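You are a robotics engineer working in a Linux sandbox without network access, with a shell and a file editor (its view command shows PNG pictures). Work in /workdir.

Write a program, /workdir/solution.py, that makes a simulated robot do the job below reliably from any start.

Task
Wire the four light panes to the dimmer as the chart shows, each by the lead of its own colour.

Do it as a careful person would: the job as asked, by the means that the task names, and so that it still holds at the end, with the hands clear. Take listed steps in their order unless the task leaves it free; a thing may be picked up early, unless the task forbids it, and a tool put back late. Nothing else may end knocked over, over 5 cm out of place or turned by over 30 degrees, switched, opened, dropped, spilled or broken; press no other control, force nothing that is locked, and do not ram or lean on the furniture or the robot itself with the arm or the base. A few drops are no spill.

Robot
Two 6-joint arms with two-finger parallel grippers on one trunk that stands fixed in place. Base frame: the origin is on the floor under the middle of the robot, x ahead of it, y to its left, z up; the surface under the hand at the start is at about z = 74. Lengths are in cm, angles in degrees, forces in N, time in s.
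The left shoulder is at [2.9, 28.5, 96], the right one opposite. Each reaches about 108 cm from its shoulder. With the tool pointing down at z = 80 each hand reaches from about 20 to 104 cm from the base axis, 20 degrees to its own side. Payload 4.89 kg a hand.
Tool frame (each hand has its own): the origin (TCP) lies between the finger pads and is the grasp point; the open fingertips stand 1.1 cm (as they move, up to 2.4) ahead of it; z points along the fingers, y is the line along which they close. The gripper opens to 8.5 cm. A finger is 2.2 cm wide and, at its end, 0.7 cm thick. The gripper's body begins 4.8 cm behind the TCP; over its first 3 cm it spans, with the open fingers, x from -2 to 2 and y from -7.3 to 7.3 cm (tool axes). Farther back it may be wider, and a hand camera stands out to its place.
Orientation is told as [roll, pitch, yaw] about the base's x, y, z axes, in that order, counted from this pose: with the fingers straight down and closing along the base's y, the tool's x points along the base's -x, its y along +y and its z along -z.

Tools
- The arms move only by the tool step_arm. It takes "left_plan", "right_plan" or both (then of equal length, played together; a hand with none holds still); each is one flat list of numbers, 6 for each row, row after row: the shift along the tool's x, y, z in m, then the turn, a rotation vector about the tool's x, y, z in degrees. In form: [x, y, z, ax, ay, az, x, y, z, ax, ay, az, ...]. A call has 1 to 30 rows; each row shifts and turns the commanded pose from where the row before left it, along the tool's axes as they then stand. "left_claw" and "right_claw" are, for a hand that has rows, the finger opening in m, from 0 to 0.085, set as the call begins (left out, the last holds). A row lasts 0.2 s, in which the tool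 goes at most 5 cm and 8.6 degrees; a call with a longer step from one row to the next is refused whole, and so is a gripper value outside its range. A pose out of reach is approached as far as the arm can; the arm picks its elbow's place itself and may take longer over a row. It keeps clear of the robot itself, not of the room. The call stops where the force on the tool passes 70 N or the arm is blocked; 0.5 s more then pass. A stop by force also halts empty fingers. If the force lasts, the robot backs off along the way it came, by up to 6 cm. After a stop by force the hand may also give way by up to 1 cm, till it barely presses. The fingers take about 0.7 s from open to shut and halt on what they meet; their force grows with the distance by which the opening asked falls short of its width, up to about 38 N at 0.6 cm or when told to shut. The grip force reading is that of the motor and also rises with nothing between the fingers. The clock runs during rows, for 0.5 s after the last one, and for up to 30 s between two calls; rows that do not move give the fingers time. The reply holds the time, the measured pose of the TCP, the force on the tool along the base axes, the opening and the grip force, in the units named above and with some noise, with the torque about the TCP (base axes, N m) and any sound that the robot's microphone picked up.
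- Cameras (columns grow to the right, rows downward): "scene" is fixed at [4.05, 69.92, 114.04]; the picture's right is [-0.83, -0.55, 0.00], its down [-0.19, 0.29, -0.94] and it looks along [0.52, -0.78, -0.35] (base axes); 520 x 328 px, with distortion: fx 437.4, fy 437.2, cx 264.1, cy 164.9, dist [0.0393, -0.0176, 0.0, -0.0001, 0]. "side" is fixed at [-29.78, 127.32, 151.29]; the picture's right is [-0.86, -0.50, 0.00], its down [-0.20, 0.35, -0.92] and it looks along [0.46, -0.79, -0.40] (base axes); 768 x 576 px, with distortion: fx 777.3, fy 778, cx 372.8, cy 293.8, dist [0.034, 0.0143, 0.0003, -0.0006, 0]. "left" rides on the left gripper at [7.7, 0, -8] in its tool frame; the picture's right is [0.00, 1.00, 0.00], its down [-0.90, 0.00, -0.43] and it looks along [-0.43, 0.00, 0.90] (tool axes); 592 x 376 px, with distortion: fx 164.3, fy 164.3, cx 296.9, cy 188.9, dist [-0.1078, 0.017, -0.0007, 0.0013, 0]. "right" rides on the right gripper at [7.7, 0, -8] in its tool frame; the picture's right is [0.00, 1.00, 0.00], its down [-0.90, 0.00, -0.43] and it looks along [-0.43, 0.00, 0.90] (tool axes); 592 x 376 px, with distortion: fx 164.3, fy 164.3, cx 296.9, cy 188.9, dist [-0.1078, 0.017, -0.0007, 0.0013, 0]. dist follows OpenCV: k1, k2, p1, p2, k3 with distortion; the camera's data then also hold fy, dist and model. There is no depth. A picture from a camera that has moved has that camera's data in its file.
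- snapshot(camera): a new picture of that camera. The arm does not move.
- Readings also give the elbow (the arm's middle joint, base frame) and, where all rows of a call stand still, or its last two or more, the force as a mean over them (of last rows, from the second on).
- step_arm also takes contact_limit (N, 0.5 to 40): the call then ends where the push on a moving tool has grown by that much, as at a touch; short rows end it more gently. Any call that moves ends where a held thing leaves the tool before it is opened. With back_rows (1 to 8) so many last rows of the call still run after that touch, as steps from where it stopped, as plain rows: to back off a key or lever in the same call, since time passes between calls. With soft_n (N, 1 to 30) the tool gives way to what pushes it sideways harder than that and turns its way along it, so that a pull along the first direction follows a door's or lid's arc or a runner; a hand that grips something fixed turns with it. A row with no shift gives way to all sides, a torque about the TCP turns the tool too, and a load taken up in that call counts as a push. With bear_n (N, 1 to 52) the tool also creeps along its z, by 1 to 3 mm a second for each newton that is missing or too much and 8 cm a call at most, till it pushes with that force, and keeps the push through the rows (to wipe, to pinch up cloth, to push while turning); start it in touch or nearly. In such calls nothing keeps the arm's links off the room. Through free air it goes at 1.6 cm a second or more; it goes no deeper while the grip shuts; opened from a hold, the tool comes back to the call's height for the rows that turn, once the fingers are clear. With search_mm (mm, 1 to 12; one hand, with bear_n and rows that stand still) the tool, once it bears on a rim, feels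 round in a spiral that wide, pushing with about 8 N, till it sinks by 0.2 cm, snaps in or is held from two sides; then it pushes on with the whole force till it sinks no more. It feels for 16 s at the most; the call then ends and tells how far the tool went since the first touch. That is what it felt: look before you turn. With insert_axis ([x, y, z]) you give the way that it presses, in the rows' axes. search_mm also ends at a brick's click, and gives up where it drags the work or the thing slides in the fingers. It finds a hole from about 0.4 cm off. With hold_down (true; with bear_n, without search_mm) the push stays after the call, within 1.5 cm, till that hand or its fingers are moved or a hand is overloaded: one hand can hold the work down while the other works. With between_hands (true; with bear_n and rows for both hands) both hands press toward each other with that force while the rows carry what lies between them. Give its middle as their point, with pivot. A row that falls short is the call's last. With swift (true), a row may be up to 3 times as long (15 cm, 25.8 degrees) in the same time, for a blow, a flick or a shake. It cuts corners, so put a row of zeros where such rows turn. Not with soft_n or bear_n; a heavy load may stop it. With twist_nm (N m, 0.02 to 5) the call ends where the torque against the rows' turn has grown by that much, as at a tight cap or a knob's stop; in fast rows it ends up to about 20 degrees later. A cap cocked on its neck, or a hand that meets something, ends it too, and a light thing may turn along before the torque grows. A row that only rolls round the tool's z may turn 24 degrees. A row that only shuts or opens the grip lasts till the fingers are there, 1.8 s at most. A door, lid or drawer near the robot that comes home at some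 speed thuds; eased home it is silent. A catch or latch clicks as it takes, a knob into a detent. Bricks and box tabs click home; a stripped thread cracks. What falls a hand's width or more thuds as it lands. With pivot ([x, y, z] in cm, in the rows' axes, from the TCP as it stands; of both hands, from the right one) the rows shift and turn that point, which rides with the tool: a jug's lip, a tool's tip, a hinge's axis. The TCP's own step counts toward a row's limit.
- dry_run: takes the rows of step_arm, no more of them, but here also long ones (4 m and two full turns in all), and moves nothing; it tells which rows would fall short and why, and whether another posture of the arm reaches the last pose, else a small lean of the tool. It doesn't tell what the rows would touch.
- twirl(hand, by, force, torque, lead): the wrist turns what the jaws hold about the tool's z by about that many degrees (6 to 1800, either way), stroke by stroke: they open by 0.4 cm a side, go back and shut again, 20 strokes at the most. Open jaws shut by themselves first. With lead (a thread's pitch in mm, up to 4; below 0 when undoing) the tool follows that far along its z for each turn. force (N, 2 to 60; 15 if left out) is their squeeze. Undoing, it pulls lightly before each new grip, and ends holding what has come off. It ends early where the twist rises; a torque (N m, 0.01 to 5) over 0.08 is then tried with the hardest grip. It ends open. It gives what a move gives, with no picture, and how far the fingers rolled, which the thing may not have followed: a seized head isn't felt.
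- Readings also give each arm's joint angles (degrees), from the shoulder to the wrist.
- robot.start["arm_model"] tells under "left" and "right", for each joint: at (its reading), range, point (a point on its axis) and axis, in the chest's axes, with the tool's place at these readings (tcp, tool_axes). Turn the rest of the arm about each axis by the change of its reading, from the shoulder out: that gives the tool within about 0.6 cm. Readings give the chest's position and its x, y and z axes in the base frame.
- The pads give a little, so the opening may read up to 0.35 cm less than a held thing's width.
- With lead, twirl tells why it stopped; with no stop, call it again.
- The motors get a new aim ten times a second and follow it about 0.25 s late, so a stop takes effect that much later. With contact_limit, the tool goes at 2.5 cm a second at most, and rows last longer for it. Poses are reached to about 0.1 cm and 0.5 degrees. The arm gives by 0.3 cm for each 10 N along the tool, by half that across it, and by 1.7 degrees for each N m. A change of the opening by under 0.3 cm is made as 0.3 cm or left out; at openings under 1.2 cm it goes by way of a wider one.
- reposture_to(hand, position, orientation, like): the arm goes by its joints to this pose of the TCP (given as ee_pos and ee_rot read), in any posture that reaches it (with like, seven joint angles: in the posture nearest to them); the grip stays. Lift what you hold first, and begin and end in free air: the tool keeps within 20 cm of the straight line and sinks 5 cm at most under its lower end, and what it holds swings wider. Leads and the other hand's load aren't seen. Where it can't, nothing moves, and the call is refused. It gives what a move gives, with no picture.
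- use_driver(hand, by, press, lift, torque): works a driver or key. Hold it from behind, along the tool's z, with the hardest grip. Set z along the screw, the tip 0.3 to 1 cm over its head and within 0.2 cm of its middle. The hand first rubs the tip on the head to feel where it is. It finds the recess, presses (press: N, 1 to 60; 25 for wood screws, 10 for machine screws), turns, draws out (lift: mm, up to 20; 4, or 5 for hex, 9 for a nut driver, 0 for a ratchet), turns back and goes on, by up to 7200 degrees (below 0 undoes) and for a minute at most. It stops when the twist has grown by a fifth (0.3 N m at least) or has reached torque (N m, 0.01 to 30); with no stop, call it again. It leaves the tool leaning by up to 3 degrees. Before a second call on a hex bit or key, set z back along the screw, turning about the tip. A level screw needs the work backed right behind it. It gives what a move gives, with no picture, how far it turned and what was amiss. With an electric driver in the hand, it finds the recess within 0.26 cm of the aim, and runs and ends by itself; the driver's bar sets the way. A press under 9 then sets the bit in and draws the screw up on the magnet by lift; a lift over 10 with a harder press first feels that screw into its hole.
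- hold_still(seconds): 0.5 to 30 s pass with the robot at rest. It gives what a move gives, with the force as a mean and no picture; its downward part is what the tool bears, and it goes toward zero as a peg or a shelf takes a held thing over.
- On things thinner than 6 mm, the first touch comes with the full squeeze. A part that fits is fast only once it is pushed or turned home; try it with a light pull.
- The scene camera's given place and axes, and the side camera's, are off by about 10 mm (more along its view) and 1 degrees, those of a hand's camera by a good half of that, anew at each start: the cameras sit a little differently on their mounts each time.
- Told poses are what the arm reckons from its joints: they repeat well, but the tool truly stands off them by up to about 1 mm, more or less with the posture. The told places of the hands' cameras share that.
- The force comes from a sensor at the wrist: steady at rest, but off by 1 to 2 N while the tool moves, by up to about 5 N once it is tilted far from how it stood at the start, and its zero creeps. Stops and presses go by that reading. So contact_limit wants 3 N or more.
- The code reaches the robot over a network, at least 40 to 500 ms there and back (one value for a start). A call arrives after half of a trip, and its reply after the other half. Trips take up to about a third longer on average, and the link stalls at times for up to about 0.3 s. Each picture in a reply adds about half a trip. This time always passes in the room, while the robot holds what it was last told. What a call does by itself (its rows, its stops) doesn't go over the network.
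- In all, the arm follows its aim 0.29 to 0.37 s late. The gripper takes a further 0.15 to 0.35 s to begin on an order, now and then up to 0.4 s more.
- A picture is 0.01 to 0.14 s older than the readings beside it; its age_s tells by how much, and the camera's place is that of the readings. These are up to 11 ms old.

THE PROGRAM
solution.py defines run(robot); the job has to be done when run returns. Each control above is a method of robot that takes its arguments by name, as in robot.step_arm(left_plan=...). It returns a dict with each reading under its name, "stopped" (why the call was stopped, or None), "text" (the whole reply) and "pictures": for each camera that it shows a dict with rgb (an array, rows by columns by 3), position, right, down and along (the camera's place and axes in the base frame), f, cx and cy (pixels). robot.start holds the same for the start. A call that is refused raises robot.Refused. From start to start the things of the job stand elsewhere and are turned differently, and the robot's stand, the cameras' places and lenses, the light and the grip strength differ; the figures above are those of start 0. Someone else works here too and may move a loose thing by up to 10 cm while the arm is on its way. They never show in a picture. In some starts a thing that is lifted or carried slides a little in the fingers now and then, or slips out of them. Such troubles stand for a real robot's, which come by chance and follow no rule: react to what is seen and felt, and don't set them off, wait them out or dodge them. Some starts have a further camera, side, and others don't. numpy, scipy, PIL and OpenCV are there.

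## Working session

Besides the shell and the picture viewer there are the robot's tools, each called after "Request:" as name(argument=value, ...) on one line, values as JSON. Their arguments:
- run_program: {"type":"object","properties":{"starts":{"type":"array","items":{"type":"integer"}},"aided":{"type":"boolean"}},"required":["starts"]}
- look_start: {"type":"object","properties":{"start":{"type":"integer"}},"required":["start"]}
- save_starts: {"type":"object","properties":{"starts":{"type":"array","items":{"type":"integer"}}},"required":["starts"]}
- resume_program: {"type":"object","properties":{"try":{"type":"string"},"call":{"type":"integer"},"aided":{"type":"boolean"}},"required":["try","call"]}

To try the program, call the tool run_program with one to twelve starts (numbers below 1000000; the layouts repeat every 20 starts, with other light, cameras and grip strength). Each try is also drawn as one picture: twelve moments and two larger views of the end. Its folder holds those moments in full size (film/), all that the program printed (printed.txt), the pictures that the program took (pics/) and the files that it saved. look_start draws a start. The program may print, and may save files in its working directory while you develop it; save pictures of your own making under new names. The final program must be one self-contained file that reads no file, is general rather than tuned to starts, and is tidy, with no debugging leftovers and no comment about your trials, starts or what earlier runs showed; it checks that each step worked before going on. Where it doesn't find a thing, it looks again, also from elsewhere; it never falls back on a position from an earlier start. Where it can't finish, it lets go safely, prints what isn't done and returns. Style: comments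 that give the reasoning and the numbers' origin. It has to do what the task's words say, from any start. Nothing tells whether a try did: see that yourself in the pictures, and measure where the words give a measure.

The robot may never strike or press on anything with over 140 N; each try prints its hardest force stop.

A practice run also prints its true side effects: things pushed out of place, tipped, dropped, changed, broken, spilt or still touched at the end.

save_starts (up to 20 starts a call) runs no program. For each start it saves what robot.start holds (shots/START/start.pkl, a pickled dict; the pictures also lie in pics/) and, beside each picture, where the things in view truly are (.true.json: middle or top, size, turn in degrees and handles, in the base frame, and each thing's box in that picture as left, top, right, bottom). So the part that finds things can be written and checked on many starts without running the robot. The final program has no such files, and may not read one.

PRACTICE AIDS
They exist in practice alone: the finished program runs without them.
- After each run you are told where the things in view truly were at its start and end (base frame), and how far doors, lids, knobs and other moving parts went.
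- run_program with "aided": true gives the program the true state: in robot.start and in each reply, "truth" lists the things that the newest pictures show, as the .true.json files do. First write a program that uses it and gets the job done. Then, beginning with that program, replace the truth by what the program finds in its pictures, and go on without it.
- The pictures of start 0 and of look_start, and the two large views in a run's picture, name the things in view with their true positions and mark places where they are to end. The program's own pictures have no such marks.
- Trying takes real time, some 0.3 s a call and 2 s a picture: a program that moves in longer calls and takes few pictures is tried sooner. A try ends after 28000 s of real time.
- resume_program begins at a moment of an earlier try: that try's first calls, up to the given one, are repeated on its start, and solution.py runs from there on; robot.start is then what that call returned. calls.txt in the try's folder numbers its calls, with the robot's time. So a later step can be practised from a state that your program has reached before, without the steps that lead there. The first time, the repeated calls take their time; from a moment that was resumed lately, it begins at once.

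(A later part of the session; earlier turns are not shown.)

```bash
cd /workdir && grep -n -E "^(>|<|!)|Trouble|thud" runs/068_start424/log.txt | grep -v -E "follow_box|haul_in|face_socket" | cut -c1-170 | sed -n 1,200p
```

```text
14:> calibrate ((V V V V))
37:< calibrate True 
41:> look_over ((47 14 24))
53:< pairings ((Plug(red [40.07,6.20,74.55] h-104 s0.95) red 0) (Plug(red [44.74,5.28,74.55] h-99 s0.96) white 0))
54:< pairings ((Plug(amber [29.95,3.69,74.55] h-123 s0.98) white 3) (Plug(amber [33.90,0.99,74.55] h-123 s0.96) green 1))
55:< pairings ((Plug(green [46.75,-16.13,74.55] h80 s0.96) white 1) (Plug(green [41.98,-15.16,74.55] h78 s0.96) green 0))
56:< pairings ((Plug(blue [37.78,-17.85,74.55] h106 s0.98) red 1) (Plug(blue [33.07,-18.88,74.55] h105 s0.97) white 2))
57:< grasp_for Grasp(left green [41.98,-15.16] h78 s0.96 to=('green', 0) [41.93,-15.40,76.47] [0,0,78] o2.2) Plug(green [41.98,-15.16,74.55] h78 s0.96)
58:< choose Grasp(left green [41.98,-15.16] h78 s0.96 to=('green', 0) [41.93,-15.40,76.47] [0,0,78] o2.2) 
59:> take (Grasp(left green [41.98,-15.16] h78 s0.96 to=('green', 0) [41.93,-15.40,76.47] [0,0,78] o2.2))
63:< aim Grasp(left green [42.10,-15.08] h78 s0.94 to=('green', 0) [42.05,-15.33,76.47] [0,0,78] o2.2) 
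66:< aim Grasp(left green [42.10,-15.08] h78 s0.93 to=('green', 0) [42.05,-15.33,76.47] [0,0,78] o2.2) 
70:> plug_in (Box(green [53.17,23.17,78.26] 6.0 []) 0)
78:> hold_box (Box(green [53.19,23.17,78.25] 6.2 []) 0)
84:< hold_box 0.00 
87:> find_hole (Box(green [53.22,23.19,78.25] 6.1 []) 0 0.00)
95:> push_home (Box(green [53.22,23.19,78.25] 6.1 []) 0 0.00)
103:> rise ()
106:> look_over ((47 14 24))
118:< pairings ((Plug(red [40.07,6.21,74.55] h-104 s0.95) red 0) (Plug(red [44.74,5.28,74.55] h-99 s0.96) white 0))
119:< pairings ((Plug(amber [29.96,3.70,74.55] h-122 s0.97) white 3) (Plug(amber [33.31,1.74,74.55] h-132 s0.90) green 1))
120:< pairings ((Plug(green [53.94,-6.23,74.55] h-12 s0.97) white 1))
121:< grasp_for Grasp(left green [53.94,-6.23] h-12 s0.97 to=('white', 1) [53.69,-6.18,76.47] [0,0,-2] o2.2) Plug(green [53.94,-6.23,74.55] h-12 s0.97)
122:< choose Grasp(left green [53.94,-6.23] h-12 s0.97 to=('white', 1) [53.69,-6.18,76.47] [0,0,-2] o2.2) 
123:> take (Grasp(left green [53.94,-6.23] h-12 s0.97 to=('white', 1) [53.69,-6.18,76.47] [0,0,-2] o2.2))
127:< aim Grasp(left green [53.80,-6.15] h-12 s0.98 to=('white', 1) [53.56,-6.10,76.47] [0,0,-7] o2.2) 
130:< aim Grasp(left green [53.90,-6.17] h-12 s0.99 to=('white', 1) [53.65,-6.12,76.47] [0,0,-2] o2.2) 
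134:> plug_in (Box(white [56.07,0.49,78.21] 2.7 []) 1)
142:> hold_box (Box(white [55.99,0.49,78.25] 2.5 []) 1)
148:< hold_box -12.00 
151:> find_hole (Box(white [56.00,0.49,78.26] 2.6 []) 1 -12.00)
158:> push_home (Box(white [56.00,0.49,78.26] 2.6 []) 1 -12.00)
169:> rise ()
172:> look_over ((47 14 24))
184:< pairings ((Plug(red [40.04,6.25,74.55] h-104 s0.95) red 0) (Plug(red [44.79,5.58,74.55] h-99 s0.81) white 0))
185:< pairings ((Plug(amber [29.86,4.33,74.55] h-106 s0.97) white 3) (Plug(amber [32.46,2.09,74.55] h-134 s0.97) green 1))
186:< grasp_for Grasp(left red [40.04,6.25] h-104 s0.95 to=('red', 0) [40.10,6.50,76.47] [0,0,-104] o2.2) Plug(red [40.04,6.25,74.55] h-104 s0.95)
187:< choose Grasp(left red [40.04,6.25] h-104 s0.95 to=('red', 0) [40.10,6.50,76.47] [0,0,-104] o2.2) 
188:> take (Grasp(left red [40.04,6.25] h-104 s0.95 to=('red', 0) [40.10,6.50,76.47] [0,0,-104] o2.2))
192:< aim Grasp(left red [40.06,6.14] h-104 s0.98 to=('red', 0) [40.12,6.39,76.47] [0,0,-104] o2.2) 
195:< aim Grasp(left red [40.05,6.10] h-104 s0.98 to=('red', 0) [40.11,6.34,76.47] [0,0,-104] o2.2) 
199:> plug_in (Box(red [52.68,-22.48,78.23] -13.3 []) 0)
208:> hold_box (Box(red [52.63,-22.41,78.25] -13.4 []) 0)
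214:< hold_box 0.00 
217:> find_hole (Box(red [52.62,-22.40,78.24] -13.3 []) 0 0.00)
225:> push_home (Box(red [52.62,-22.40,78.24] -13.3 []) 0 0.00)
234:> rise ()
237:> look_over ((47 14 24))
249:< pairings ((Plug(red [46.67,-8.99,74.55] h-76 s0.97) white 0))
250:< pairings ((Plug(amber [30.56,3.57,74.55] h-134 s0.98) white 3) (Plug(amber [32.74,1.93,74.55] h-135 s0.95) green 1))
251:< pairings ((Plug(blue [34.35,0.56,74.55] h-160 s0.80) white 2))
252:< grasp_for Grasp(left red [46.67,-8.99] h-76 s0.97 to=('white', 0) [46.61,-8.74,76.47] [0,0,-76] o2.2) Plug(red [46.67,-8.99,74.55] h-76 s0.97)
253:< choose Grasp(left red [46.67,-8.99] h-76 s0.97 to=('white', 0) [46.61,-8.74,76.47] [0,0,-76] o2.2) 
254:> take (Grasp(left red [46.67,-8.99] h-76 s0.97 to=('white', 0) [46.61,-8.74,76.47] [0,0,-76] o2.2))
258:< aim Grasp(left red [46.71,-8.93] h-78 s0.99 to=('white', 0) [46.66,-8.68,76.47] [0,0,-78] o2.2) 
261:< aim Grasp(left red [46.72,-8.98] h-78 s0.99 to=('white', 0) [46.67,-8.73,76.47] [0,0,-78] o2.2) 
265:> plug_in (Box(white [56.01,0.49,78.23] 2.6 [1]) 0)
273:> hold_box (Box(white [56.00,0.50,78.26] 2.5 [1]) 0)
279:< hold_box 0.00 
282:> find_hole (Box(white [56.02,0.52,78.26] 2.5 [1]) 0 0.00)
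290:> push_home (Box(white [56.02,0.52,78.26] 2.5 [1]) 0 0.00)
299:> rise ()
302:> look_over ((47 14 24))
314:< pairings ((Plug(amber [30.42,3.69,74.55] h-150 s0.97) white 3) (Plug(amber [32.49,2.28,74.55] h-147 s0.95) green 1))
315:< grasp_for Grasp(left amber [34.72,5.35] h-144 s0.95 to=None [43.67,11.90,76.47] [0,0,36] o2.2 CORD) Plug(amber [32.49,2.28,74.55] h-147 s0.95)
316:< choose Grasp(left amber [34.72,5.35] h-144 s0.95 to=None [43.67,11.90,76.47] [0,0,36] o2.2 CORD) 
325:> take (Grasp(left amber [34.72,5.35] h-144 s0.95 to=None [43.67,11.90,76.47] [0,0,36] o2.2 CORD))
331:> put_down ()
336:> rise ()
338:> look_over ((47 14 24))
350:< pairings ((Plug(amber [32.38,7.87,74.55] h-123 s0.89) white 3) (Plug(amber [37.18,12.33,74.55] h-94 s0.86) green 1))
351:< grasp_for Grasp(left amber [36.85,15.67] h-148 s0.86 to=None [43.09,19.56,76.47] [0,0,32] o2.2 CORD) Plug(amber [37.18,12.33,74.55] h-94 s0.86)
352:< choose Grasp(left amber [36.85,15.67] h-148 s0.86 to=None [43.09,19.56,76.47] [0,0,32] o2.2 CORD) 
361:> take (Grasp(left amber [36.85,15.67] h-148 s0.86 to=None [43.09,19.56,76.47] [0,0,32] o2.2 CORD))
367:> put_down ()
372:> rise ()
374:> look_over ((47 14 24))
386:< pairings ((Plug(amber [36.61,14.43,74.55] h-114 s0.92) white 3) (Plug(amber [38.25,20.78,74.55] h-70 s0.83) green 1))
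387:< grasp_for Grasp(left amber [38.25,20.78] h-70 s0.83 to=None [37.91,21.72,76.47] [0,0,-70] o2.2) Plug(amber [38.25,20.78,74.55] h-70 s0.83)
388:< choose Grasp(left amber [38.25,20.78] h-70 s0.83 to=None [37.91,21.72,76.47] [0,0,-70] o2.2) 
397:> take (Grasp(left amber [38.25,20.78] h-70 s0.83 to=None [37.91,21.72,76.47] [0,0,-70] o2.2))
401:< aim Grasp(left amber [38.36,20.76] h-70 s0.87 to=None [38.02,21.71,76.47] [0,0,-70] o2.2) 
405:> put_down ()
410:> rise ()
412:> look_over ((47 14 24))
424:< pairings ((Plug(amber [30.36,16.77,74.55] h-132 s0.96) white 3) (Plug(amber [34.42,22.63,74.55] h-72 s0.84) green 1))
425:< grasp_for Grasp(left amber [34.42,22.63] h-72 s0.84 to=None [34.11,23.58,76.47] [0,0,-72] o2.2) Plug(amber [34.42,22.63,74.55] h-72 s0.84)
426:< choose Grasp(left amber [34.42,22.63] h-72 s0.84 to=None [34.11,23.58,76.47] [0,0,-72] o2.2) 
435:> take (Grasp(left amber [34.42,22.63] h-72 s0.84 to=None [34.11,23.58,76.47] [0,0,-72] o2.2))
439:< aim Grasp(left amber [34.59,22.42] h-72 s0.89 to=None [34.29,23.37,76.47] [0,0,-72] o2.2) 
444:> put_down ()
449:> rise ()
451:> look_over ((47 14 24))
463:< pairings ((Plug(amber [26.27,18.74,74.55] h-135 s0.96) white 3) (Plug(amber [30.52,24.60,74.55] h-74 s0.85) green 1))
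464:< grasp_for Grasp(left amber [30.52,24.60] h-74 s0.85 to=None [30.23,25.56,76.47] [0,0,-74] o2.2) Plug(amber [30.52,24.60,74.55] h-74 s0.85)
465:< choose Grasp(left amber [30.52,24.60] h-74 s0.85 to=None [30.23,25.56,76.47] [0,0,-74] o2.2) 
474:> take (Grasp(left amber [30.52,24.60] h-74 s0.85 to=None [30.23,25.56,76.47] [0,0,-74] o2.2))
478:< aim Grasp(left amber [30.62,24.42] h-74 s0.89 to=None [30.34,25.38,76.47] [0,0,-74] o2.2) 
482:> put_down ()
487:> rise ()
489:> look_over ((47 14 24))
501:< pairings ((Plug(amber [24.32,6.91,74.55] h-156 s0.94) white 3) (Plug(amber [28.72,10.56,74.55] h-74 s0.89) green 1))
502:< grasp_for Grasp(left amber [28.72,10.56] h-74 s0.89 to=None [28.43,11.52,76.47] [0,0,-74] o2.2) Plug(amber [28.72,10.56,74.55] h-74 s0.89)
503:< choose Grasp(left amber [28.72,10.56] h-74 s0.89 to=None [28.43,11.52,76.47] [0,0,-74] o2.2) 
512:> take (Grasp(left amber [28.72,10.56] h-74 s0.89 to=None [28.43,11.52,76.47] [0,0,-74] o2.2))
516:< aim Grasp(left amber [28.76,10.42] h-74 s0.90 to=None [28.48,11.38,76.47] [0,0,-74] o2.2) 
520:> put_down ()
525:> rise ()
527:> look_over ((47 14 24))
539:< pairings ((Plug(amber [37.80,6.34,74.55] h-117 s0.90) white 3) (Plug(amber [38.19,10.80,74.55] h-70 s0.82) green 1))
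540:< grasp_for Grasp(left amber [38.19,10.80] h-70 s0.82 to=None [37.86,11.74,76.47] [0,0,-70] o2.2) Plug(amber [38.19,10.80,74.55] h-70 s0.82)
541:< choose Grasp(left amber [38.19,10.80] h-70 s0.82 to=None [37.86,11.74,76.47] [0,0,-70] o2.2) 
550:> take (Grasp(left amber [38.19,10.80] h-70 s0.82 to=None [37.86,11.74,76.47] [0,0,-70] o2.2))
554:< aim Grasp(left amber [38.31,10.63] h-70 s0.87 to=None [37.97,11.57,76.47] [0,0,-70] o2.2) 
558:> put_down ()
563:> rise ()
565:> look_over ((47 14 24))
577:< pairings ((Plug(amber [25.34,4.11,74.55] h-126 s0.97) white 3) (Plug(amber [28.61,10.35,74.55] h-69 s0.86) green 1))
578:< grasp_for Grasp(left amber [29.15,9.45] h53 s0.86 to=None [26.88,6.46,76.47] [0,0,53] o2.2 CORD) Plug(amber [28.61,10.35,74.55] h-69 s0.86)
579:< choose Grasp(left amber [29.15,9.45] h53 s0.86 to=None [26.88,6.46,76.47] [0,0,53] o2.2 CORD) 
588:> take (Grasp(left amber [29.15,9.45] h53 s0.86 to=None [26.88,6.46,76.47] [0,0,53] o2.2 CORD))
594:> put_down ()
599:> rise ()
601:> look_over ((47 14 24))
613:< grasp_for Grasp(left blue [37.43,2.19] h-139 s0.72 to=None [44.38,8.14,76.47] [0,0,41] o2.2 CORD) Plug(blue [34.99,2.10,74.55] h-148 s0.72)
614:< choose Grasp(left blue [37.43,2.19] h-139 s0.72 to=None [44.38,8.14,76.47] [0,0,41] o2.2 CORD) 
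623:> take (Grasp(left blue [37.43,2.19] h-139 s0.72 to=None [44.38,8.14,76.47] [0,0,41] o2.2 CORD))
629:> put_down ()
634:> rise ()
636:> look_over ((47 14 24))
648:< pairings ((Plug(blue [31.26,0.11,74.55] h-138 s0.92) red 1) (Plug(blue [40.73,8.55,74.55] h-100 s0.90) white 2))
649:< grasp_for Grasp(right blue [40.73,8.55] h-100 s0.90 to=('white', 2) [40.78,8.79,76.47] [0,0,-100] o2.2) Plug(blue [40.73,8.55,74.55] h-100 s0.90)
650:< choose Grasp(right blue [40.73,8.55] h-100 s0.90 to=('white', 2) [40.78,8.79,76.47] [0,0,-100] o2.2) 
651:> take (Grasp(right blue [40.73,8.55] h-100 s0.90 to=('white', 2) [40.78,8.79,76.47] [0,0,-100] o2.2))
655:< aim Grasp(right blue [40.63,8.26] h-100 s0.92 to=('white', 2) [40.68,8.51,76.47] [0,0,-100] o2.2) 
658:< aim Grasp(right blue [40.70,8.35] h-100 s0.92 to=('white', 2) [40.74,8.60,76.47] [0,0,-100] o2.2) 
662:> plug_in (Box(white [56.00,0.48,78.24] 2.6 [1, 0]) 2)
671:> hold_box (Box(white [55.93,0.46,78.26] 2.7 [1, 0]) 2)
677:< hold_box 12.00 
680:> find_hole (Box(white [55.90,0.47,78.25] 2.5 [1, 0]) 2 12.00)
687:> push_home (Box(white [55.90,0.47,78.25] 2.5 [1, 0]) 2 12.00)
697:> rise ()
700:> look_over ((47 14 24))
712:< pairings ((Plug(blue [30.59,0.68,74.55] h-148 s0.98) red 1))
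713:< grasp_for Grasp(right blue [30.59,0.68] h-148 s0.98 to=('red', 1) [30.80,0.81,76.47] [0,0,212] o2.2) Plug(blue [30.59,0.68,74.55] h-148 s0.98)
714:< choose Grasp(right blue [30.59,0.68] h-148 s0.98 to=('red', 1) [30.80,0.81,76.47] [0,0,212] o2.2) 
715:> take (Grasp(right blue [30.59,0.68] h-148 s0.98 to=('red', 1) [30.80,0.81,76.47] [0,0,212] o2.2))
719:< aim Grasp(right blue [30.50,0.63] h-150 s0.98 to=('red', 1) [30.72,0.75,76.47] [0,0,210] o2.2) 
722:< aim Grasp(right blue [30.50,0.63] h-150 s0.98 to=('red', 1) [30.72,0.75,76.47] [0,0,210] o2.2) 
727:> plug_in (Box(red [52.57,-22.41,78.27] -13.3 [0]) 1)
739:> hold_box (Box(red [52.53,-22.43,78.27] -13.4 [0]) 1)
745:< hold_box -0.00 
748:> find_hole (Box(red [52.54,-22.46,78.27] -13.5 [0]) 1 -0.00)
759:> push_home (Box(red [52.54,-22.46,78.27] -13.5 [0]) 1 -0.00)
768:> rise ()
771:> look_over ((47 14 24))
783:< choose None 
794:> look_over ((38 9 22))
806:< pairings ((Plug(amber [23.40,-5.89,74.55] h62 s0.92) white 3))
807:< grasp_for Grasp(right amber [23.40,-5.89] h62 s0.92 to=('white', 3) [23.28,-6.11,76.47] [0,0,62] o2.2) Plug(amber [23.40,-5.89,74.55] h62 s0.92)
808:< choose Grasp(right amber [23.40,-5.89] h62 s0.92 to=('white', 3) [23.28,-6.11,76.47] [0,0,62] o2.2) 
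809:> take (Grasp(right amber [23.40,-5.89] h62 s0.92 to=('white', 3) [23.28,-6.11,76.47] [0,0,62] o2.2))
813:< aim Grasp(right amber [23.64,-5.63] h57 s0.93 to=('white', 3) [23.50,-5.84,76.47] [0,0,57] o2.2) 
816:< aim Grasp(right amber [23.77,-5.42] h57 s0.95 to=('white', 3) [23.64,-5.63,76.47] [0,0,57] o2.2) 
821:> plug_in (Box(white [55.99,0.46,78.23] 2.9 [1, 0, 2]) 3)
829:> hold_box (Box(white [55.94,0.46,78.26] 2.7 [1, 0, 2]) 3)
835:< hold_box 12.00 
838:> find_hole (Box(white [55.95,0.48,78.26] 2.5 [1, 0, 2]) 3 12.00)
852:> push_home (Box(white [55.95,0.48,78.26] 2.5 [1, 0, 2]) 3 12.00)
884:! TROUBLE in push_home : the plug did not latch
885:! TROUBLE in plug_in : the plug did not latch
888:> put_down ()
894:  #584 t1377/1465 R 3r [39.37,-18.88,85.03] [-0.2,-0.2,-0.3] F[0.2,0.1,0.4] g2.24   heard: thud, thud
895:> rise ()
898:> look_over ((47 14 24))
910:< choose None 
921:> look_over ((38 9 22))
933:< choose None 
944:> look_over ((50 26 28))
956:< choose None 
967:> look_over ((55 9 28))
979:> blind_grasp (Plug(amber [66.49,-12.01,74.55] h93 s0.54))
980:< choose None 
991:> look_over ((38 26 26))
1003:< choose None 
1014:> look_over ((47 14 24))
1026:< choose None 
1037:> look_over ((38 9 22))
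1049:< choose None 
1060:> look_over ((50 26 28))
1072:< choose None 
1083:> look_over ((55 9 28))
1095:> blind_grasp (Plug(amber [66.68,-13.65,74.55] h98 s0.52))
1096:< choose None 
1107:> look_over ((38 26 26))
1119:< grasp_for Grasp(left amber [50.15,2.55] h46 s0.05 to=None [47.74,0.08,76.47] [0,0,46] o2.2 CORD) Plug(amber [50.70,-0.81,74.55] h38 s0.05)
1120:< choose Grasp(left amber [50.15,2.55] h46 s0.05 to=None [47.74,0.08,76.47] [0,0,46] o2.2 CORD) 
1129:> take (Grasp(left amber [50.15,2.55] h46 s0.05 to=None [47.74,0.08,76.47] [0,0,46] o2.2 CORD))
1135:> put_down ()
1138:! TROUBLE in carry : a cord holds the hand back
```

View /workdir/runs/068_start424/film.png

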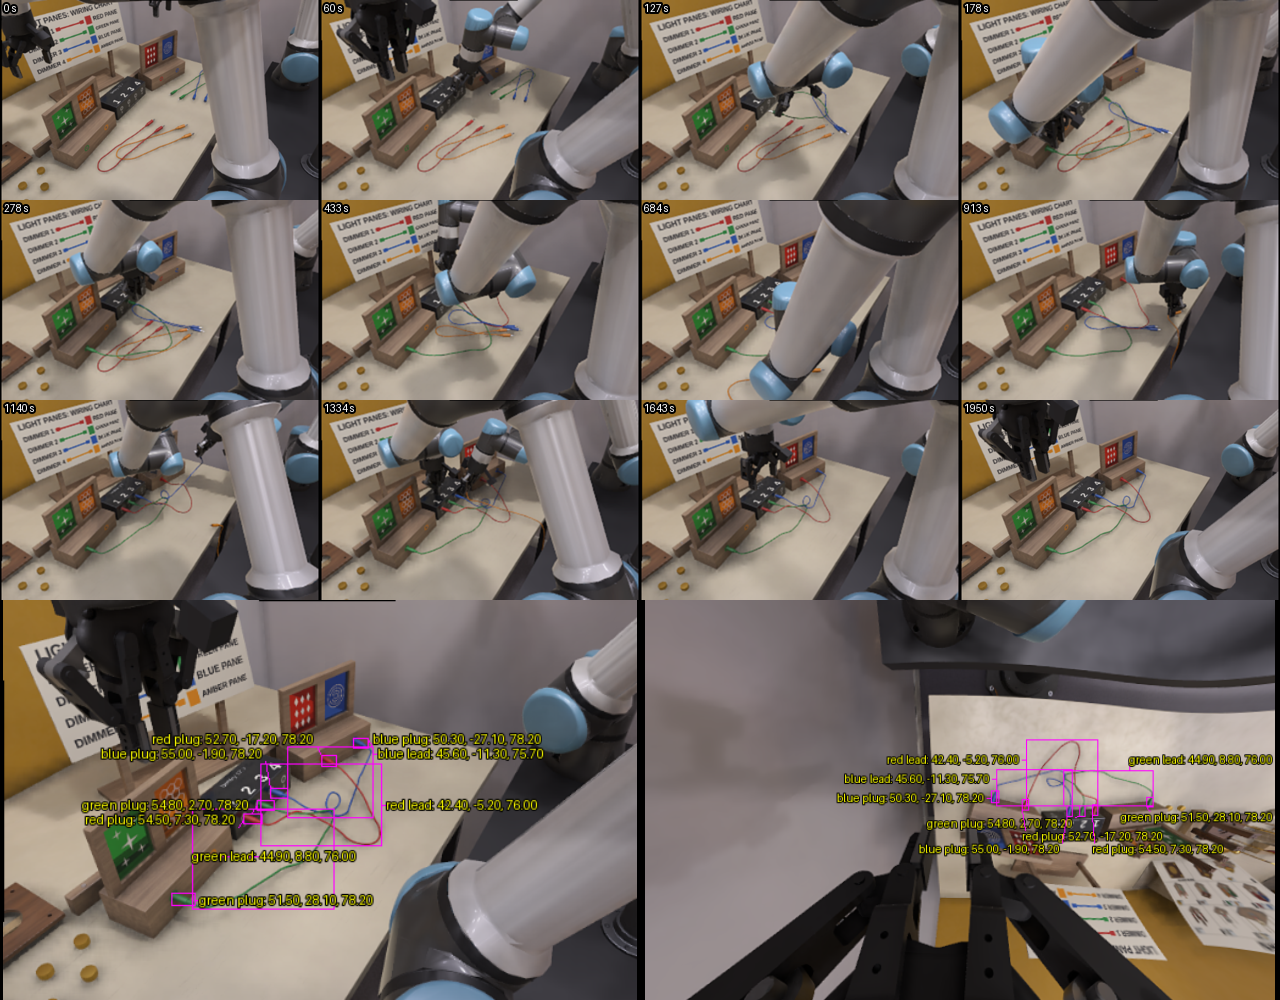

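```bash
cd /workdir && sed -n 300,640p runs/068_start424/log.txt | grep -v -E "follow_box|haul_in" | grep -E "snap|take|put_down|rise|look_over|heard" | cut -c1-150 | awk '{printf "%s | ", $0} /put_down/{print ""}' | sed 's/  */ /g' | cut -c1-600; cat dev/pic.py
```

```text
> look_over ((47 14 24)) | #226 snap left | #227 snap right | #230 snap left | #231 snap right | > take (Grasp(left amber [34.72,5.35] h-144 s0.95 to=None [43.67,11.90,76.47] [0,0,36] o2.2 CORD)) | > put_down () | 
> rise () | > look_over ((47 14 24)) | #244 snap left | #245 snap right | #248 snap left | #249 snap right | > take (Grasp(left amber [36.85,15.67] h-148 s0.86 to=None [43.09,19.56,76.47] [0,0,32] o2.2 CORD)) | > put_down () | 
> rise () | > look_over ((47 14 24)) | #262 snap left | #263 snap right | #266 snap left | #267 snap right | > take (Grasp(left amber [38.25,20.78] h-70 s0.83 to=None [37.91,21.72,76.47] [0,0,-70] o2.2)) | #270 snap left | > put_down () | 
> rise () | > look_over ((47 14 24)) | #281 snap left | #282 snap right | #285 snap left | #286 snap right | > take (Grasp(left amber [34.42,22.63] h-72 s0.84 to=None [34.11,23.58,76.47] [0,0,-72] o2.2)) | #289 snap left | > put_down () | 
> rise () | > look_over ((47 14 24)) | #301 snap left | #302 snap right | #305 snap left | #306 snap right | > take (Grasp(left amber [30.52,24.60] h-74 s0.85 to=None [30.23,25.56,76.47] [0,0,-74] o2.2)) | #309 snap left | > put_down () | 
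> rise () | > look_over ((47 14 24)) | #320 snap left | #321 snap right | #324 snap left | #325 snap right | > take (Grasp(left amber [28.72,10.56] h-74 s0.89 to=None [28.43,11.52,76.47] [0,0,-74] o2.2)) | #328 snap left | > put_down () | 
> rise () | > look_over ((47 14 24)) | #339 snap left | #340 snap right | #343 snap left | #344 snap right | > take (Grasp(left amber [38.19,10.80] h-70 s0.82 to=None [37.86,11.74,76.47] [0,0,-70] o2.2)) | #347 snap left | > put_down () | 
> rise () | > look_over ((47 14 24)) | #358 snap left | #359 snap right | #362 snap left | #363 snap right | > take (Grasp(left amber [29.15,9.45] h53 s0.86 to=None [26.88,6.46,76.47] [0,0,53] o2.2 CORD)) | > put_down () | 
> rise () | > look_over ((47 14 24)) | #376 snap left | #377 snap right | #380 snap left | #381 snap right | > take (Grasp(left blue [37.43,2.19] h-139 s0.72 to=None [44.38,8.14,76.47] [0,0,41] o2.2 CORD)) | > put_down () | 
> rise () | > look_over ((47 14 24)) | #394 snap left | #395 snap right | 
# pic.py run scale cols call...: tiles the pictures of these calls (upper part), enlarged
import sys,re,glob,os,cv2,numpy as np
run=sys.argv[1]; sc=float(sys.argv[2]); cols=int(sys.argv[3])
fs=[f for f in sorted(glob.glob(f'/workdir/runs/{run}/pics/*.png'),key=lambda f:int(os.path.basename(f).split('_')[0])) if not os.path.basename(f).startswith('000') and ('left' in f or 'right' in f)]
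calls=[int(m.group(1)) for m in re.finditer(r'#(\d+) snap',open(f'/workdir/runs/{run}/log.txt').read())]
assert len(fs)==len(calls),(len(fs),len(calls))
T=[]
for a in sys.argv[4:]:
    c=int(a.rstrip('c')); k=int(np.argmin(np.abs(np.array(calls)-c))); im=cv2.imread(fs[k])
    im=cv2.resize(im[100:250,197:397],None,fx=sc*2.96,fy=sc*2.96*260/444,interpolation=cv2.INTER_CUBIC) if a.endswith('cc') else cv2.resize(im[95:225,149:445],None,fx=2*sc,fy=2*sc,interpolation=cv2.INTER_CUBIC) if a.endswith('c') else cv2.resize(im[:260],None,fx=sc,fy=sc,interpolation=cv2.INTER_CUBIC)
    cv2.putText(im,f'#{calls[k]}',(3,14),0,.5,(0,255,255),1); T.append(im)
T+=[T[0]*0]*(-len(T)%cols)
cv2.imwrite('/tmp/a.png',np.vstack([np.hstack(T[i:i+cols]) for i in range(0,len(T),cols)]))
```

```bash
cd /workdir && python3 dev/pic.py 068_start424 1.1 3 230c 248c 266c 270c 285c 305c 324c 343c 347c 362c 380c 381c
```

```text
(no output)
```

View /tmp/a.png

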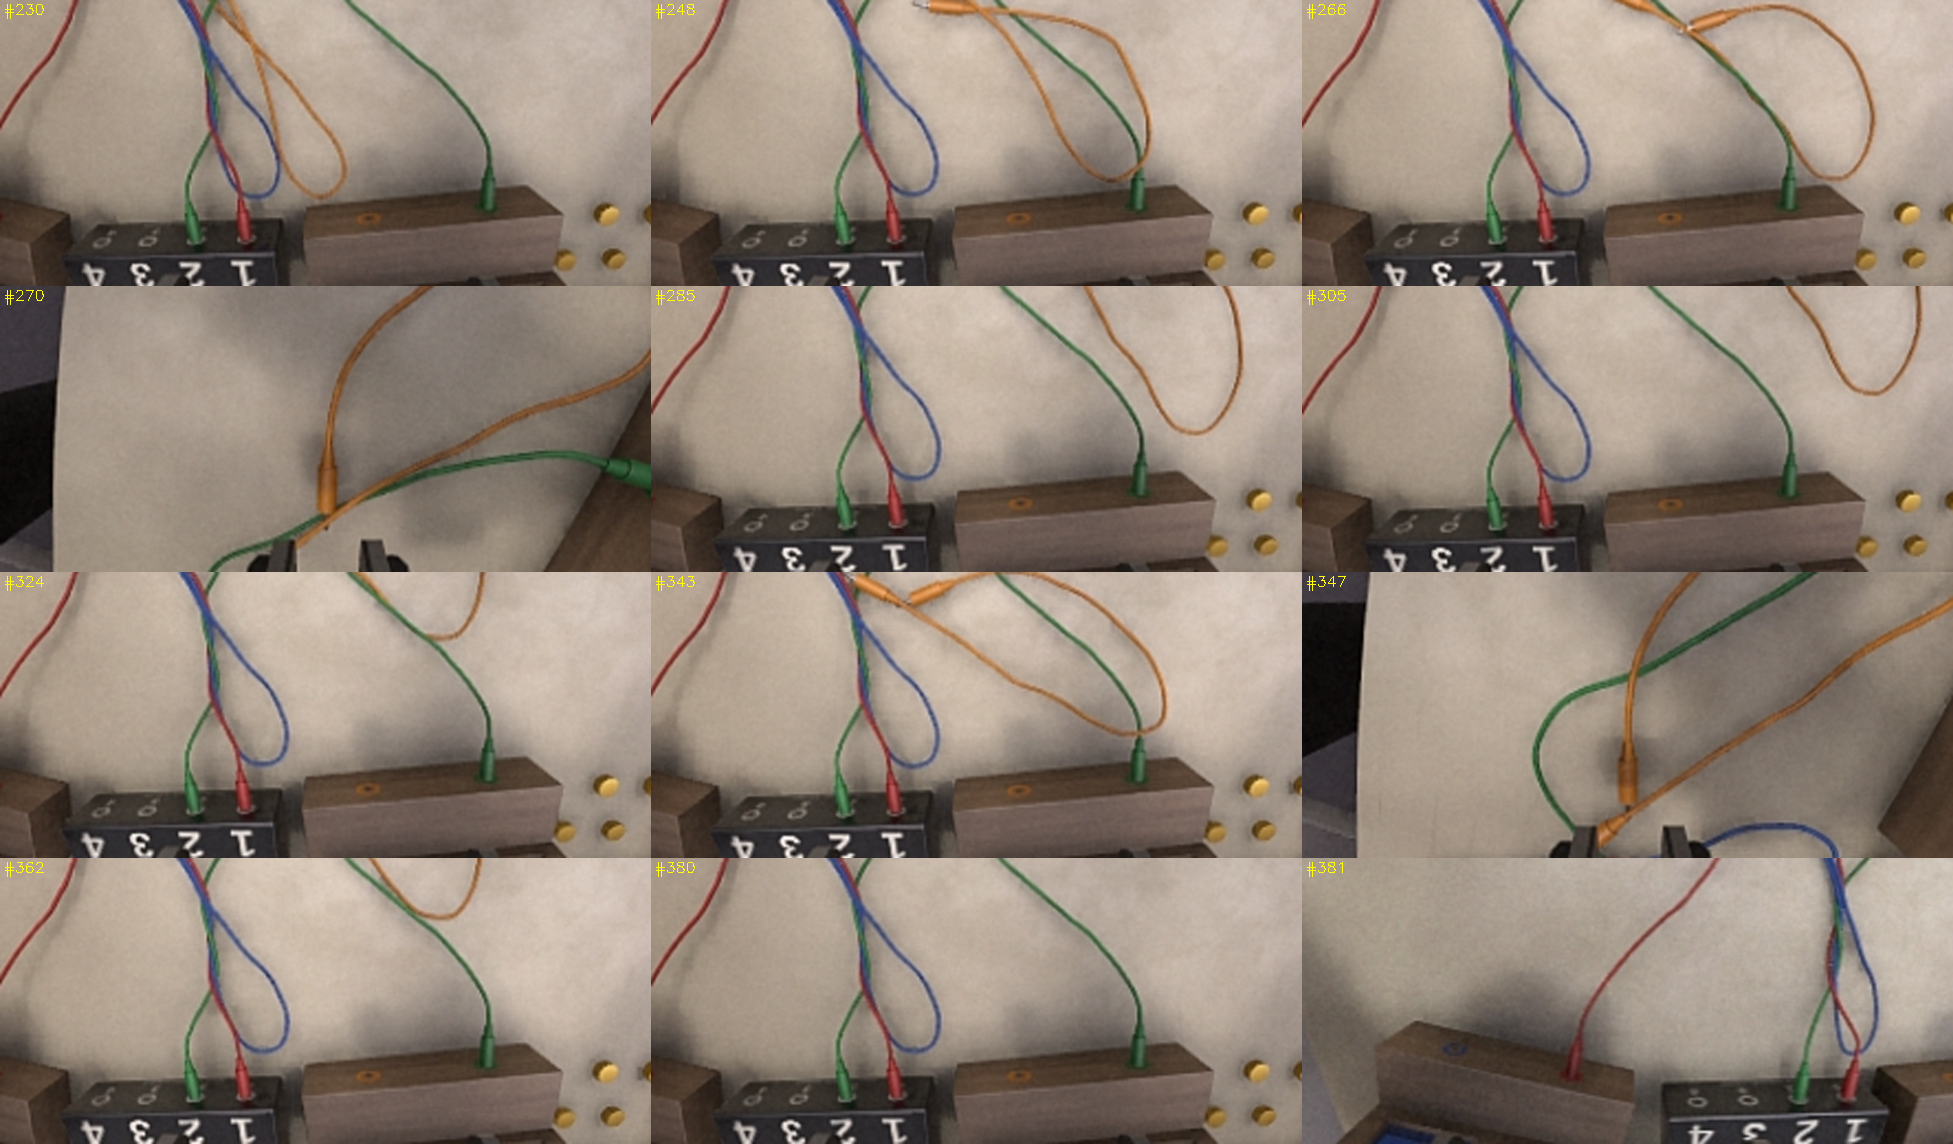

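```bash
cd /workdir && sed -n 574,612p runs/068_start424/log.txt | grep -v -E "follow_box" | cut -c1-170; sed -n 795,897p runs/068_start424/log.txt | grep -v -E "follow_box" | cut -c1-150; python3 dev/pic.py 068_start424 1.1 3 285 324 362 380 381 399 504 514 515
```

```text
  #361 t882/915 R 8r [46.95,-13.45,98.05] [-0.1,-0.1,0.1] F[0.1,-0.4,0.3] g8.52 {'right_claw': 0.085} 
  #362 snap left
  #363 snap right
< pairings ((Plug(amber [25.34,4.11,74.55] h-126 s0.97) white 3) (Plug(amber [28.61,10.35,74.55] h-69 s0.86) green 1))
< grasp_for Grasp(left amber [29.15,9.45] h53 s0.86 to=None [26.88,6.46,76.47] [0,0,53] o2.2 CORD) Plug(amber [28.61,10.35,74.55] h-69 s0.86)
< choose Grasp(left amber [29.15,9.45] h53 s0.86 to=None [26.88,6.46,76.47] [0,0,53] o2.2 CORD) 
> haul_in (red)
< haul_in False 
> haul_in (amber)
< haul_in False 
> haul_in (green)
< haul_in False 
> haul_in (blue)
< haul_in False 
> take (Grasp(left amber [29.15,9.45] h53 s0.86 to=None [26.88,6.46,76.47] [0,0,53] o2.2 CORD))
  #364 t888/921 R 11r [36.02,-38.07,117.95] [0.3,0.0,0.2] F[-0.3,0.3,0.3] g2.2 {'right_claw': 0.022} 
  #365 t891/922 L 9r [26.89,6.38,85.04] [0.4,0.1,53.2] F[-0.6,-0.8,-0.2] g2.24 {'left_claw': 0.022} 
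  #366 t895/924 L 3r [26.85,6.43,77.23] [-0.1,-0.2,52.6] F[-0.8,-1.0,-0.1] g2.24 {'cl': 6} 
  #367 t896/924 L 4r [26.95,6.44,76.46] [0.0,-0.2,53.2] F[0.0,-1.5,-0.6] g2.24 {'cl': 4} 
  #368 t898/926 L 1r [26.96,6.45,76.46] [0.1,0.3,53.1] F[0.5,-1.3,-0.9] g0.64 {'left_claw': 0.0} 
> put_down ()
  #369 t913/948 L 17r [26.91,-9.55,77.74] [-0.2,0.0,53.1] F[-0.2,-0.2,-0.1] g0.64 {'cl': 4.5} 
  #370 t915/951 L 6r [26.97,-9.49,76.58] [-0.2,0.0,53.1] F[-0.5,-1.5,-0.5] g0.64 {'cl': 4} 
  #371 t917/953 L 1r [26.97,-9.49,76.58] [0.2,-0.2,53.1] F[-0.1,-0.8,-0.7] g2.2 {'left_claw': 0.022} 
  #372 t918/955 L 3r [26.97,-9.48,84.98] [0.0,-0.1,53.2] F[-0.2,-0.9,-0.1] g2.2  
> rise ()
  #373 t926/961 L 9r [26.97,-9.50,101.98] [0.0,-0.1,53.1] F[0.0,-0.8,-0.4] g2.2 {'cl': 3} 
> look_over ((47 14 24))
  #374 t929/962 L 14r [40.06,14.45,91.03] [0.1,-39.8,0.2] F[-0.8,-1.5,-0.1] g8.48 {'left_claw': 0.085} 
  #375 t933/964 R 12r [40.06,-13.70,90.96] [-0.1,-39.7,-0.2] F[0.9,-2.0,0.2] g8.52 {'right_claw': 0.085} 
  #376 snap left
  #377 snap right
  #378 t937/969 L 8r [46.94,14.47,98.03] [0.0,-0.2,-0.1] F[0.0,-1.3,-1.2] g8.48 {'left_claw': 0.085} 
  #379 t939/970 R 8r [46.98,-13.42,97.96] [-0.4,-0.3,0.0] F[-1.0,0.6,0.4] g8.52 {'right_claw': 0.085} 
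  #380 snap left
  #381 snap right
  #503 t1213/1284 L 12r [40.07,14.56,91.01] [-0.2,-39.9,0.0] F[-1.6,-1.9,-0.5] g8.52 {'left_claw': 0.085} 
  #504 t1216/1285 R 12r [39.89,-13.65,90.95] [-0.4,-39.6,0.5] F[1.1,-1.9,0.4] g8.48 {'right_claw': 0.085} 
  #505 snap left
  #506 snap right
  #507 t1220/1288 L 8r [38.00,9.46,96.03] [0.1,0.1,-0.1] F[-0.5,-0.8,-0.9] g8.52 {'left_claw': 0.085} 
  #508 t1223/1289 R 8r [38.00,-8.57,95.98] [-0.1,-0.2,-0.1] F[-0.4,-0.3,0.5] g8.48 {'right_claw': 0.085} 
  #509 snap left
  #510 snap right
< pairings ((Plug(amber [23.40,-5.89,74.55] h62 s0.92) white 3))
< grasp_for Grasp(right amber [23.40,-5.89] h62 s0.92 to=('white', 3) [23.28,-6.11,76.47] [0,0,62] o2.2) Plug(amber [23.40,-5.89,74.55] h62 s0.92)
< choose Grasp(right amber [23.40,-5.89] h62 s0.92 to=('white', 3) [23.28,-6.11,76.47] [0,0,62] o2.2) 
> take (Grasp(right amber [23.40,-5.89] h62 s0.92 to=('white', 3) [23.28,-6.11,76.47] [0,0,62] o2.2))
  #511 t1227/1292 L 12r [35.86,37.91,117.95] [0.1,0.1,0.2] F[-0.7,-1.6,-1.2] g2.2 {'left_claw': 0.022} 
  #512 t1230/1293 R 10r [23.27,-6.04,84.98] [0.0,0.0,61.5] F[-0.2,-0.3,1.0] g2.27 {'right_claw': 0.022} 
  #513 snap right
< aim Grasp(right amber [23.64,-5.63] h57 s0.93 to=('white', 3) [23.50,-5.84,76.47] [0,0,57] o2.2) 
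  #514 t1232/1294 R 3r [23.44,-5.81,80.48] [0.0,0.1,57.1] F[-0.3,0.2,0.8] g2.27 {'cl': 6} 
  #515 snap right
< aim Grasp(right amber [23.77,-5.42] h57 s0.95 to=('white', 3) [23.64,-5.63,76.47] [0,0,57] o2.2) 
  #516 t1235/1296 R 2r [23.74,-5.64,77.27] [0.0,0.1,57.1] F[0.0,0.2,0.6] g2.27 {'cl': 6} 
  #517 t1236/1296 R 2r [23.60,-5.58,77.30] [-0.3,-0.4,56.6] F[-0.2,0.3,0.7] g2.27 {'cl': 8} 
  #518 t1238/1297 R 5r [23.67,-5.71,76.41] [0.4,-0.1,57.1] F[-0.6,0.2,2.0] g2.27 {'cl': 4} 
  #519 t1239/1298 R 1r [23.59,-5.60,76.44] [0.4,-0.1,57.1] F[-0.4,-0.2,1.1] g1.08 {'right_claw': 0.0} 
> plug_in (Box(white [55.99,0.46,78.23] 2.9 [1, 0, 2]) 3)
  #520 t1246/1304 R 8r [29.27,-6.59,86.31] [0.0,-7.4,43.6] F[-0.8,-0.9,-0.4] g1.08 {'cl': 4.5} 
  #521 t1249/1307 R 3r [34.93,-7.54,87.68] [0.6,-15.1,29.8] F[-0.4,-0.1,0.5] g1.08 {'cl': 4.5} 
  #522 t1252/1310 R 3r [40.43,-8.44,89.06] [0.0,-22.6,16.5] F[0.1,-1.3,0.2] g1.08 {'cl': 4.5} 
  #523 t1255/1314 R 3r [46.10,-9.44,90.45] [-0.1,-30.1,3.2] F[0.6,-1.7,0.3] g1.08 {'cl': 4.5} 
  #524 t1256/1314 R 1r [46.09,-9.44,90.43] [-0.1,-30.1,2.7] F[0.1,-1.4,0.2] g1.08 {'cl': 4.5} 
  #525 snap right
> hold_box (Box(white [55.94,0.46,78.26] 2.7 [1, 0, 2]) 3)
  #526 t1261/1319 L 20r [60.35,3.80,86.11] [-0.3,0.0,2.7] F[-1.1,-1.6,-1.1] g0.0 {'left_claw': 0.0} 
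  #527 t1263/1320 L 1r [60.32,3.76,83.85] [0.2,-0.1,2.7] F[-0.9,-2.2,-0.2] g0.0 {'cl': 6} 
  #528 t1265/1321 L 8r [60.27,3.76,82.98] [0.2,-0.1,2.7] F[-0.9,-1.5,-0.2] g0.0 {'cl': 4} STOP row 7 (left hand): limit
  #529 t1267/1323 L 5r [60.26,3.76,82.97] [0.1,-0.1,2.7] F[-11.5,5.3,45.5] g0.0 {'bear_n': 45.0, 'hold_down': True, 'insert_axis': [-0.0, -0.0, 1.0]} 
  #530 t1269/1326 L 7r [60.23,3.78,82.98] [-0.4,-0.9,2.7] F[7.2,-0.8,44.9] g0.0 {'bear_n': 45.0, 'hold_down': True, 'insert_axis': [-0.0, -0.0, 1.0]} 
< hold_box 12.00 
  #531 t1272/1330 R 5r [51.27,-9.20,86.63] [-0.1,-30.1,2.7] F[0.5,-1.7,1.0] g1.08 {'cl': 4.5}  lF[7,-0,45]
  #532 snap right
> find_hole (Box(white [55.95,0.48,78.26] 2.5 [1, 0, 2]) 3 12.00)
  #533 t1275/1334 R 2r [51.77,-8.44,85.98] [4.0,-19.8,2.4] F[0.2,-1.4,0.1] g1.08 {'cl': 4.5}  lF[7,-1,45]
  #534 t1276/1336 R 2r [52.13,-7.78,85.55] [8.2,-10.3,2.7] F[-0.5,-0.2,0.4] g1.08 {'cl': 4.5}  lF[7,-0,45]
  #535 t1277/1338 R 2r [52.49,-6.93,85.01] [11.9,0.2,2.5] F[0.0,-0.2,0.0] g1.08 {'cl': 4.5}  lF[7,-1,45]
  #536 t1280/1342 R 3r [52.56,-7.05,80.14] [11.9,0.1,2.5] F[-0.6,0.8,0.6] g1.08 {'cl': 4.5}  lF[7,-1,45]
  #537 t1281/1344 R 1r [52.76,-6.90,80.06] [12.1,-0.3,2.5] F[-0.6,0.0,0.6] g1.08 {'cl': 12}  lF[7,-1,45]
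  #538 t1282/1345 R 2r [52.75,-6.99,80.22] [11.8,0.1,3.0] F[-0.7,0.4,-0.1] g1.08 {'cl': 8}  lF[6,-1,45]
  #539 t1286/1350 R 14r [53.89,-6.84,80.07] [11.8,0.1,2.5] F[-3.2,-0.5,-0.8] g1.08 {'cl': 11} STOP row 14 (right hand): limit lF[7,-1,45]
  #540 t1287/1352 R 3r [52.78,-6.91,80.11] [11.8,0.0,2.5] F[-0.5,-0.2,0.6] g1.08   lF[7,-1,45]
  #541 t1288/1354 R 1r [53.08,-7.03,80.36] [12.3,0.3,2.5] F[-0.7,0.3,0.4] g1.08 {'cl': 12}  lF[7,-0,45]
  #542 t1291/1359 R 13r [53.87,-6.84,80.40] [11.8,0.1,2.5] F[-3.6,0.5,-0.1] g1.08 {'cl': 11} STOP row 12 (right hand): limit lF[7,-1,45]
  #543 t1292/1362 R 3r [53.12,-6.92,80.37] [11.8,0.0,2.5] F[-0.5,0.1,0.0] g1.08   lF[6,-1,45]
  #544 t1294/1365 R 3r [52.62,-6.92,79.83] [12.3,-13.8,-0.3] F[0.2,-0.6,0.7] g1.08 {'cl': 12}  lF[6,-0,45]
  #545 t1297/1370 R 13r [53.85,-6.84,79.78] [12.3,-13.6,-0.2] F[-4.0,-1.3,0.8] g1.08 {'cl': 11}  lF[7,-0,45]
> push_home (Box(white [55.95,0.48,78.26] 2.5 [1, 0, 2]) 3 12.00)
  #546 t1298/1372 R 3r [53.86,-6.82,79.76] [12.5,-13.9,-0.7] F[-11.6,-2.1,1.3] g1.08   lF[7,-1,45]
  #547 t1300/1373 R 3r [53.87,-6.82,79.77] [12.5,-13.5,-0.5] F[-15.0,-2.1,3.1] g1.08   lF[7,-1,45]
  #548 t1301/1374 R 2r [53.88,-6.82,79.67] [12.4,-15.1,-0.8] F[-16.5,-1.2,2.0] g1.08   lF[7,-1,44]
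  #549 t1302/1376 R 3r [53.91,-6.84,79.80] [12.3,-12.0,0.1] F[-17.5,0.2,1.0] g1.08   lF[8,-1,45]
  #550 t1304/1378 R 3r [53.90,-6.75,79.71] [12.3,-13.6,-2.1] F[-13.9,0.0,0.4] g1.08   lF[7,-1,44]
  #551 t1305/1379 R 3r [53.91,-6.76,79.71] [12.5,-13.6,-2.0] F[-18.6,-0.1,0.5] g1.08   lF[7,-1,44]
  #552 t1306/1381 R 3r [53.93,-6.86,79.71] [12.5,-13.9,0.9] F[-16.5,-1.5,0.1] g1.08   lF[7,-1,45]
  #553 t1308/1383 R 3r [53.92,-6.81,79.57] [12.6,-16.6,-0.7] F[-13.0,0.5,0.2] g1.08   lF[7,-1,45]
  #554 t1309/1384 R 3r [53.93,-6.80,79.57] [12.1,-16.5,-0.8] F[-19.0,-0.1,0.1] g1.08   lF[7,-1,44]
  #555 t1311/1386 R 4r [54.00,-6.82,79.76] [12.2,-10.7,-0.2] F[-19.6,-0.8,-0.2] g1.08   lF[8,-1,44]
  #556 t1313/1390 R 7r [54.02,-6.78,79.43] [12.8,-19.5,-1.6] F[-8.9,-0.4,-1.5] g1.08   lF[7,-1,45]
  #557 t1314/1392 R 3r [54.03,-6.78,79.46] [12.6,-19.0,-1.4] F[-15.5,-1.5,-0.2] g1.08   lF[7,-1,45]
  #558 t1316/1395 R 5r [54.09,-6.66,79.60] [12.5,-13.4,-3.3] F[-17.9,-0.3,-0.2] g1.08   lF[7,-1,44]
  #559 t1317/1397 R 4r [54.10,-6.89,79.60] [12.4,-13.7,2.3] F[-14.6,0.4,-1.5] g1.08   lF[7,-1,44]
  #560 t1319/1400 R 6r [54.13,-6.74,79.33] [13.0,-21.5,-2.4] F[-8.6,-1.7,-0.4] g1.08   lF[7,-1,44]
  #561 t1321/1402 R 3r [54.16,-6.73,79.31] [13.0,-21.5,-2.3] F[-13.9,-2.6,0.4] g1.08   lF[8,-1,45]
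  #562 t1322/1403 R 3r [54.26,-6.70,79.27] [12.9,-21.4,-2.3] F[-16.0,-1.5,-2.1] g1.08   lF[7,-1,44]
  #563 t1324/1408 R 8r [54.53,-6.74,79.54] [11.8,-10.5,0.5] F[-19.5,1.1,-5.5] g1.08   lF[8,-1,44]
  #564 t1327/1412 R 8r [54.59,-6.70,79.27] [13.1,-20.4,-1.9] F[-13.4,-0.4,0.9] g1.08   lF[8,-1,44]
  #565 t1328/1413 R 3r [54.59,-6.69,79.28] [12.9,-20.3,-2.0] F[-14.6,-2.1,0.2] g1.08   lF[7,-1,44]
  #566 t1330/1416 R 6r [54.72,-6.65,79.40] [12.2,-14.2,-2.6] F[-22.4,0.0,-3.9] g1.08   lF[8,-1,44]
  #567 t1332/1419 R 4r [54.80,-6.75,79.41] [12.4,-13.5,1.4] F[-16.7,1.5,-4.5] g1.08   lF[7,-1,45]
  #568 t1334/1421 R 6r [54.58,-6.70,79.20] [12.9,-19.9,-1.7] F[-20.2,-2.0,1.1] g1.08   lF[8,-1,44]
  #569 t1336/1425 R 7r [54.88,-6.71,79.44] [11.8,-11.3,0.2] F[-22.6,-0.8,-3.8] g1.08   lF[8,-1,44]
  #570 t1338/1429 R 7r [54.58,-6.69,79.14] [13.0,-20.0,-2.0] F[-21.4,-3.3,-0.2] g1.08   lF[8,-1,44]
  #571 t1340/1431 R 5r [54.77,-6.64,79.35] [12.4,-13.7,-2.3] F[-23.6,-1.0,-2.4] g1.08   lF[8,-1,44]
  #572 t1341/1432 R 3r [54.82,-6.78,79.37] [12.5,-13.5,0.9] F[-18.8,0.1,-1.0] g1.08   lF[7,-1,44]
  #573 t1343/1434 R 5r [54.58,-6.70,79.15] [12.7,-20.6,-1.8] F[-27.0,-4.3,1.5] g1.08   lF[8,-1,44]
  #574 t1344/1435 R 5r [54.58,-6.70,79.15] [12.7,-20.6,-1.8] F[-26.9,-4.5,1.7] g1.08   lF[8,-1,44]
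  #575 t1347/1438 R 7r [54.27,-6.70,79.22] [12.4,-15.2,-0.4] F[0.9,-0.6,0.6] g1.08   lF[6,-1,45]
  #576 t1349/1441 R 8r [51.32,-6.92,79.25] [12.4,-15.2,-0.4] F[0.8,0.0,1.0] g1.08   lF[7,-1,45]
! TROUBLE in push_home : the plug did not latch
! TROUBLE in plug_in : the plug did not latch
  #577 t1350/1442 L 3r [59.60,4.02,85.25] [-0.2,-0.2,2.8] F[-1.0,-1.0,-1.1] g0.0  
  #578 t1354/1444 L 16r [36.18,37.89,118.12] [0.2,0.1,-0.3] F[-0.8,-1.9,-1.2] g2.2 {'left_claw': 0.022} 
> put_down ()
  #579 t1364/1454 R 7r [46.00,-12.21,85.10] [7.0,-8.2,-0.8] F[0.0,0.2,0.5] g1.08 {'cl': 4.5} 
  #580 t1367/1457 R 4r [40.68,-17.55,84.98] [1.3,-1.9,-0.3] F[0.5,0.0,0.4] g1.08 {'cl': 4.5} 
  #581 t1372/1461 R 5r [39.34,-18.91,77.71] [0.2,0.0,-0.3] F[-0.2,-0.4,0.6] g1.08 {'cl': 4.5} 
  #582 t1374/1463 R 6r [39.47,-18.91,76.93] [-0.2,-0.1,-0.3] F[0.0,-0.3,3.3] g1.08 {'cl': 4} STOP row 6 (right hand): limit
  #583 t1376/1463 R 1r [39.34,-18.88,76.82] [-0.2,-0.1,-0.3] F[-0.2,-0.2,0.4] g2.24 {'right_claw': 0.022} 
  #584 t1377/1465 R 3r [39.37,-18.88,85.03] [-0.2,-0.2,-0.3] F[0.2,0.1,0.4] g2.24   heard: thud, thud
> rise ()
  #585 t1384/1470 R 9r [39.50,-18.95,102.04] [-0.2,-0.1,-0.3] F[-0.4,-0.1,0.9] g2.24 {'cl': 3} 
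  #586 t1387/1472 R 9r [35.96,-38.00,117.97] [-0.1,0.1,-0.3] F[0.0,0.6,0.6] g2.24 {'right_claw': 0.022} 
```

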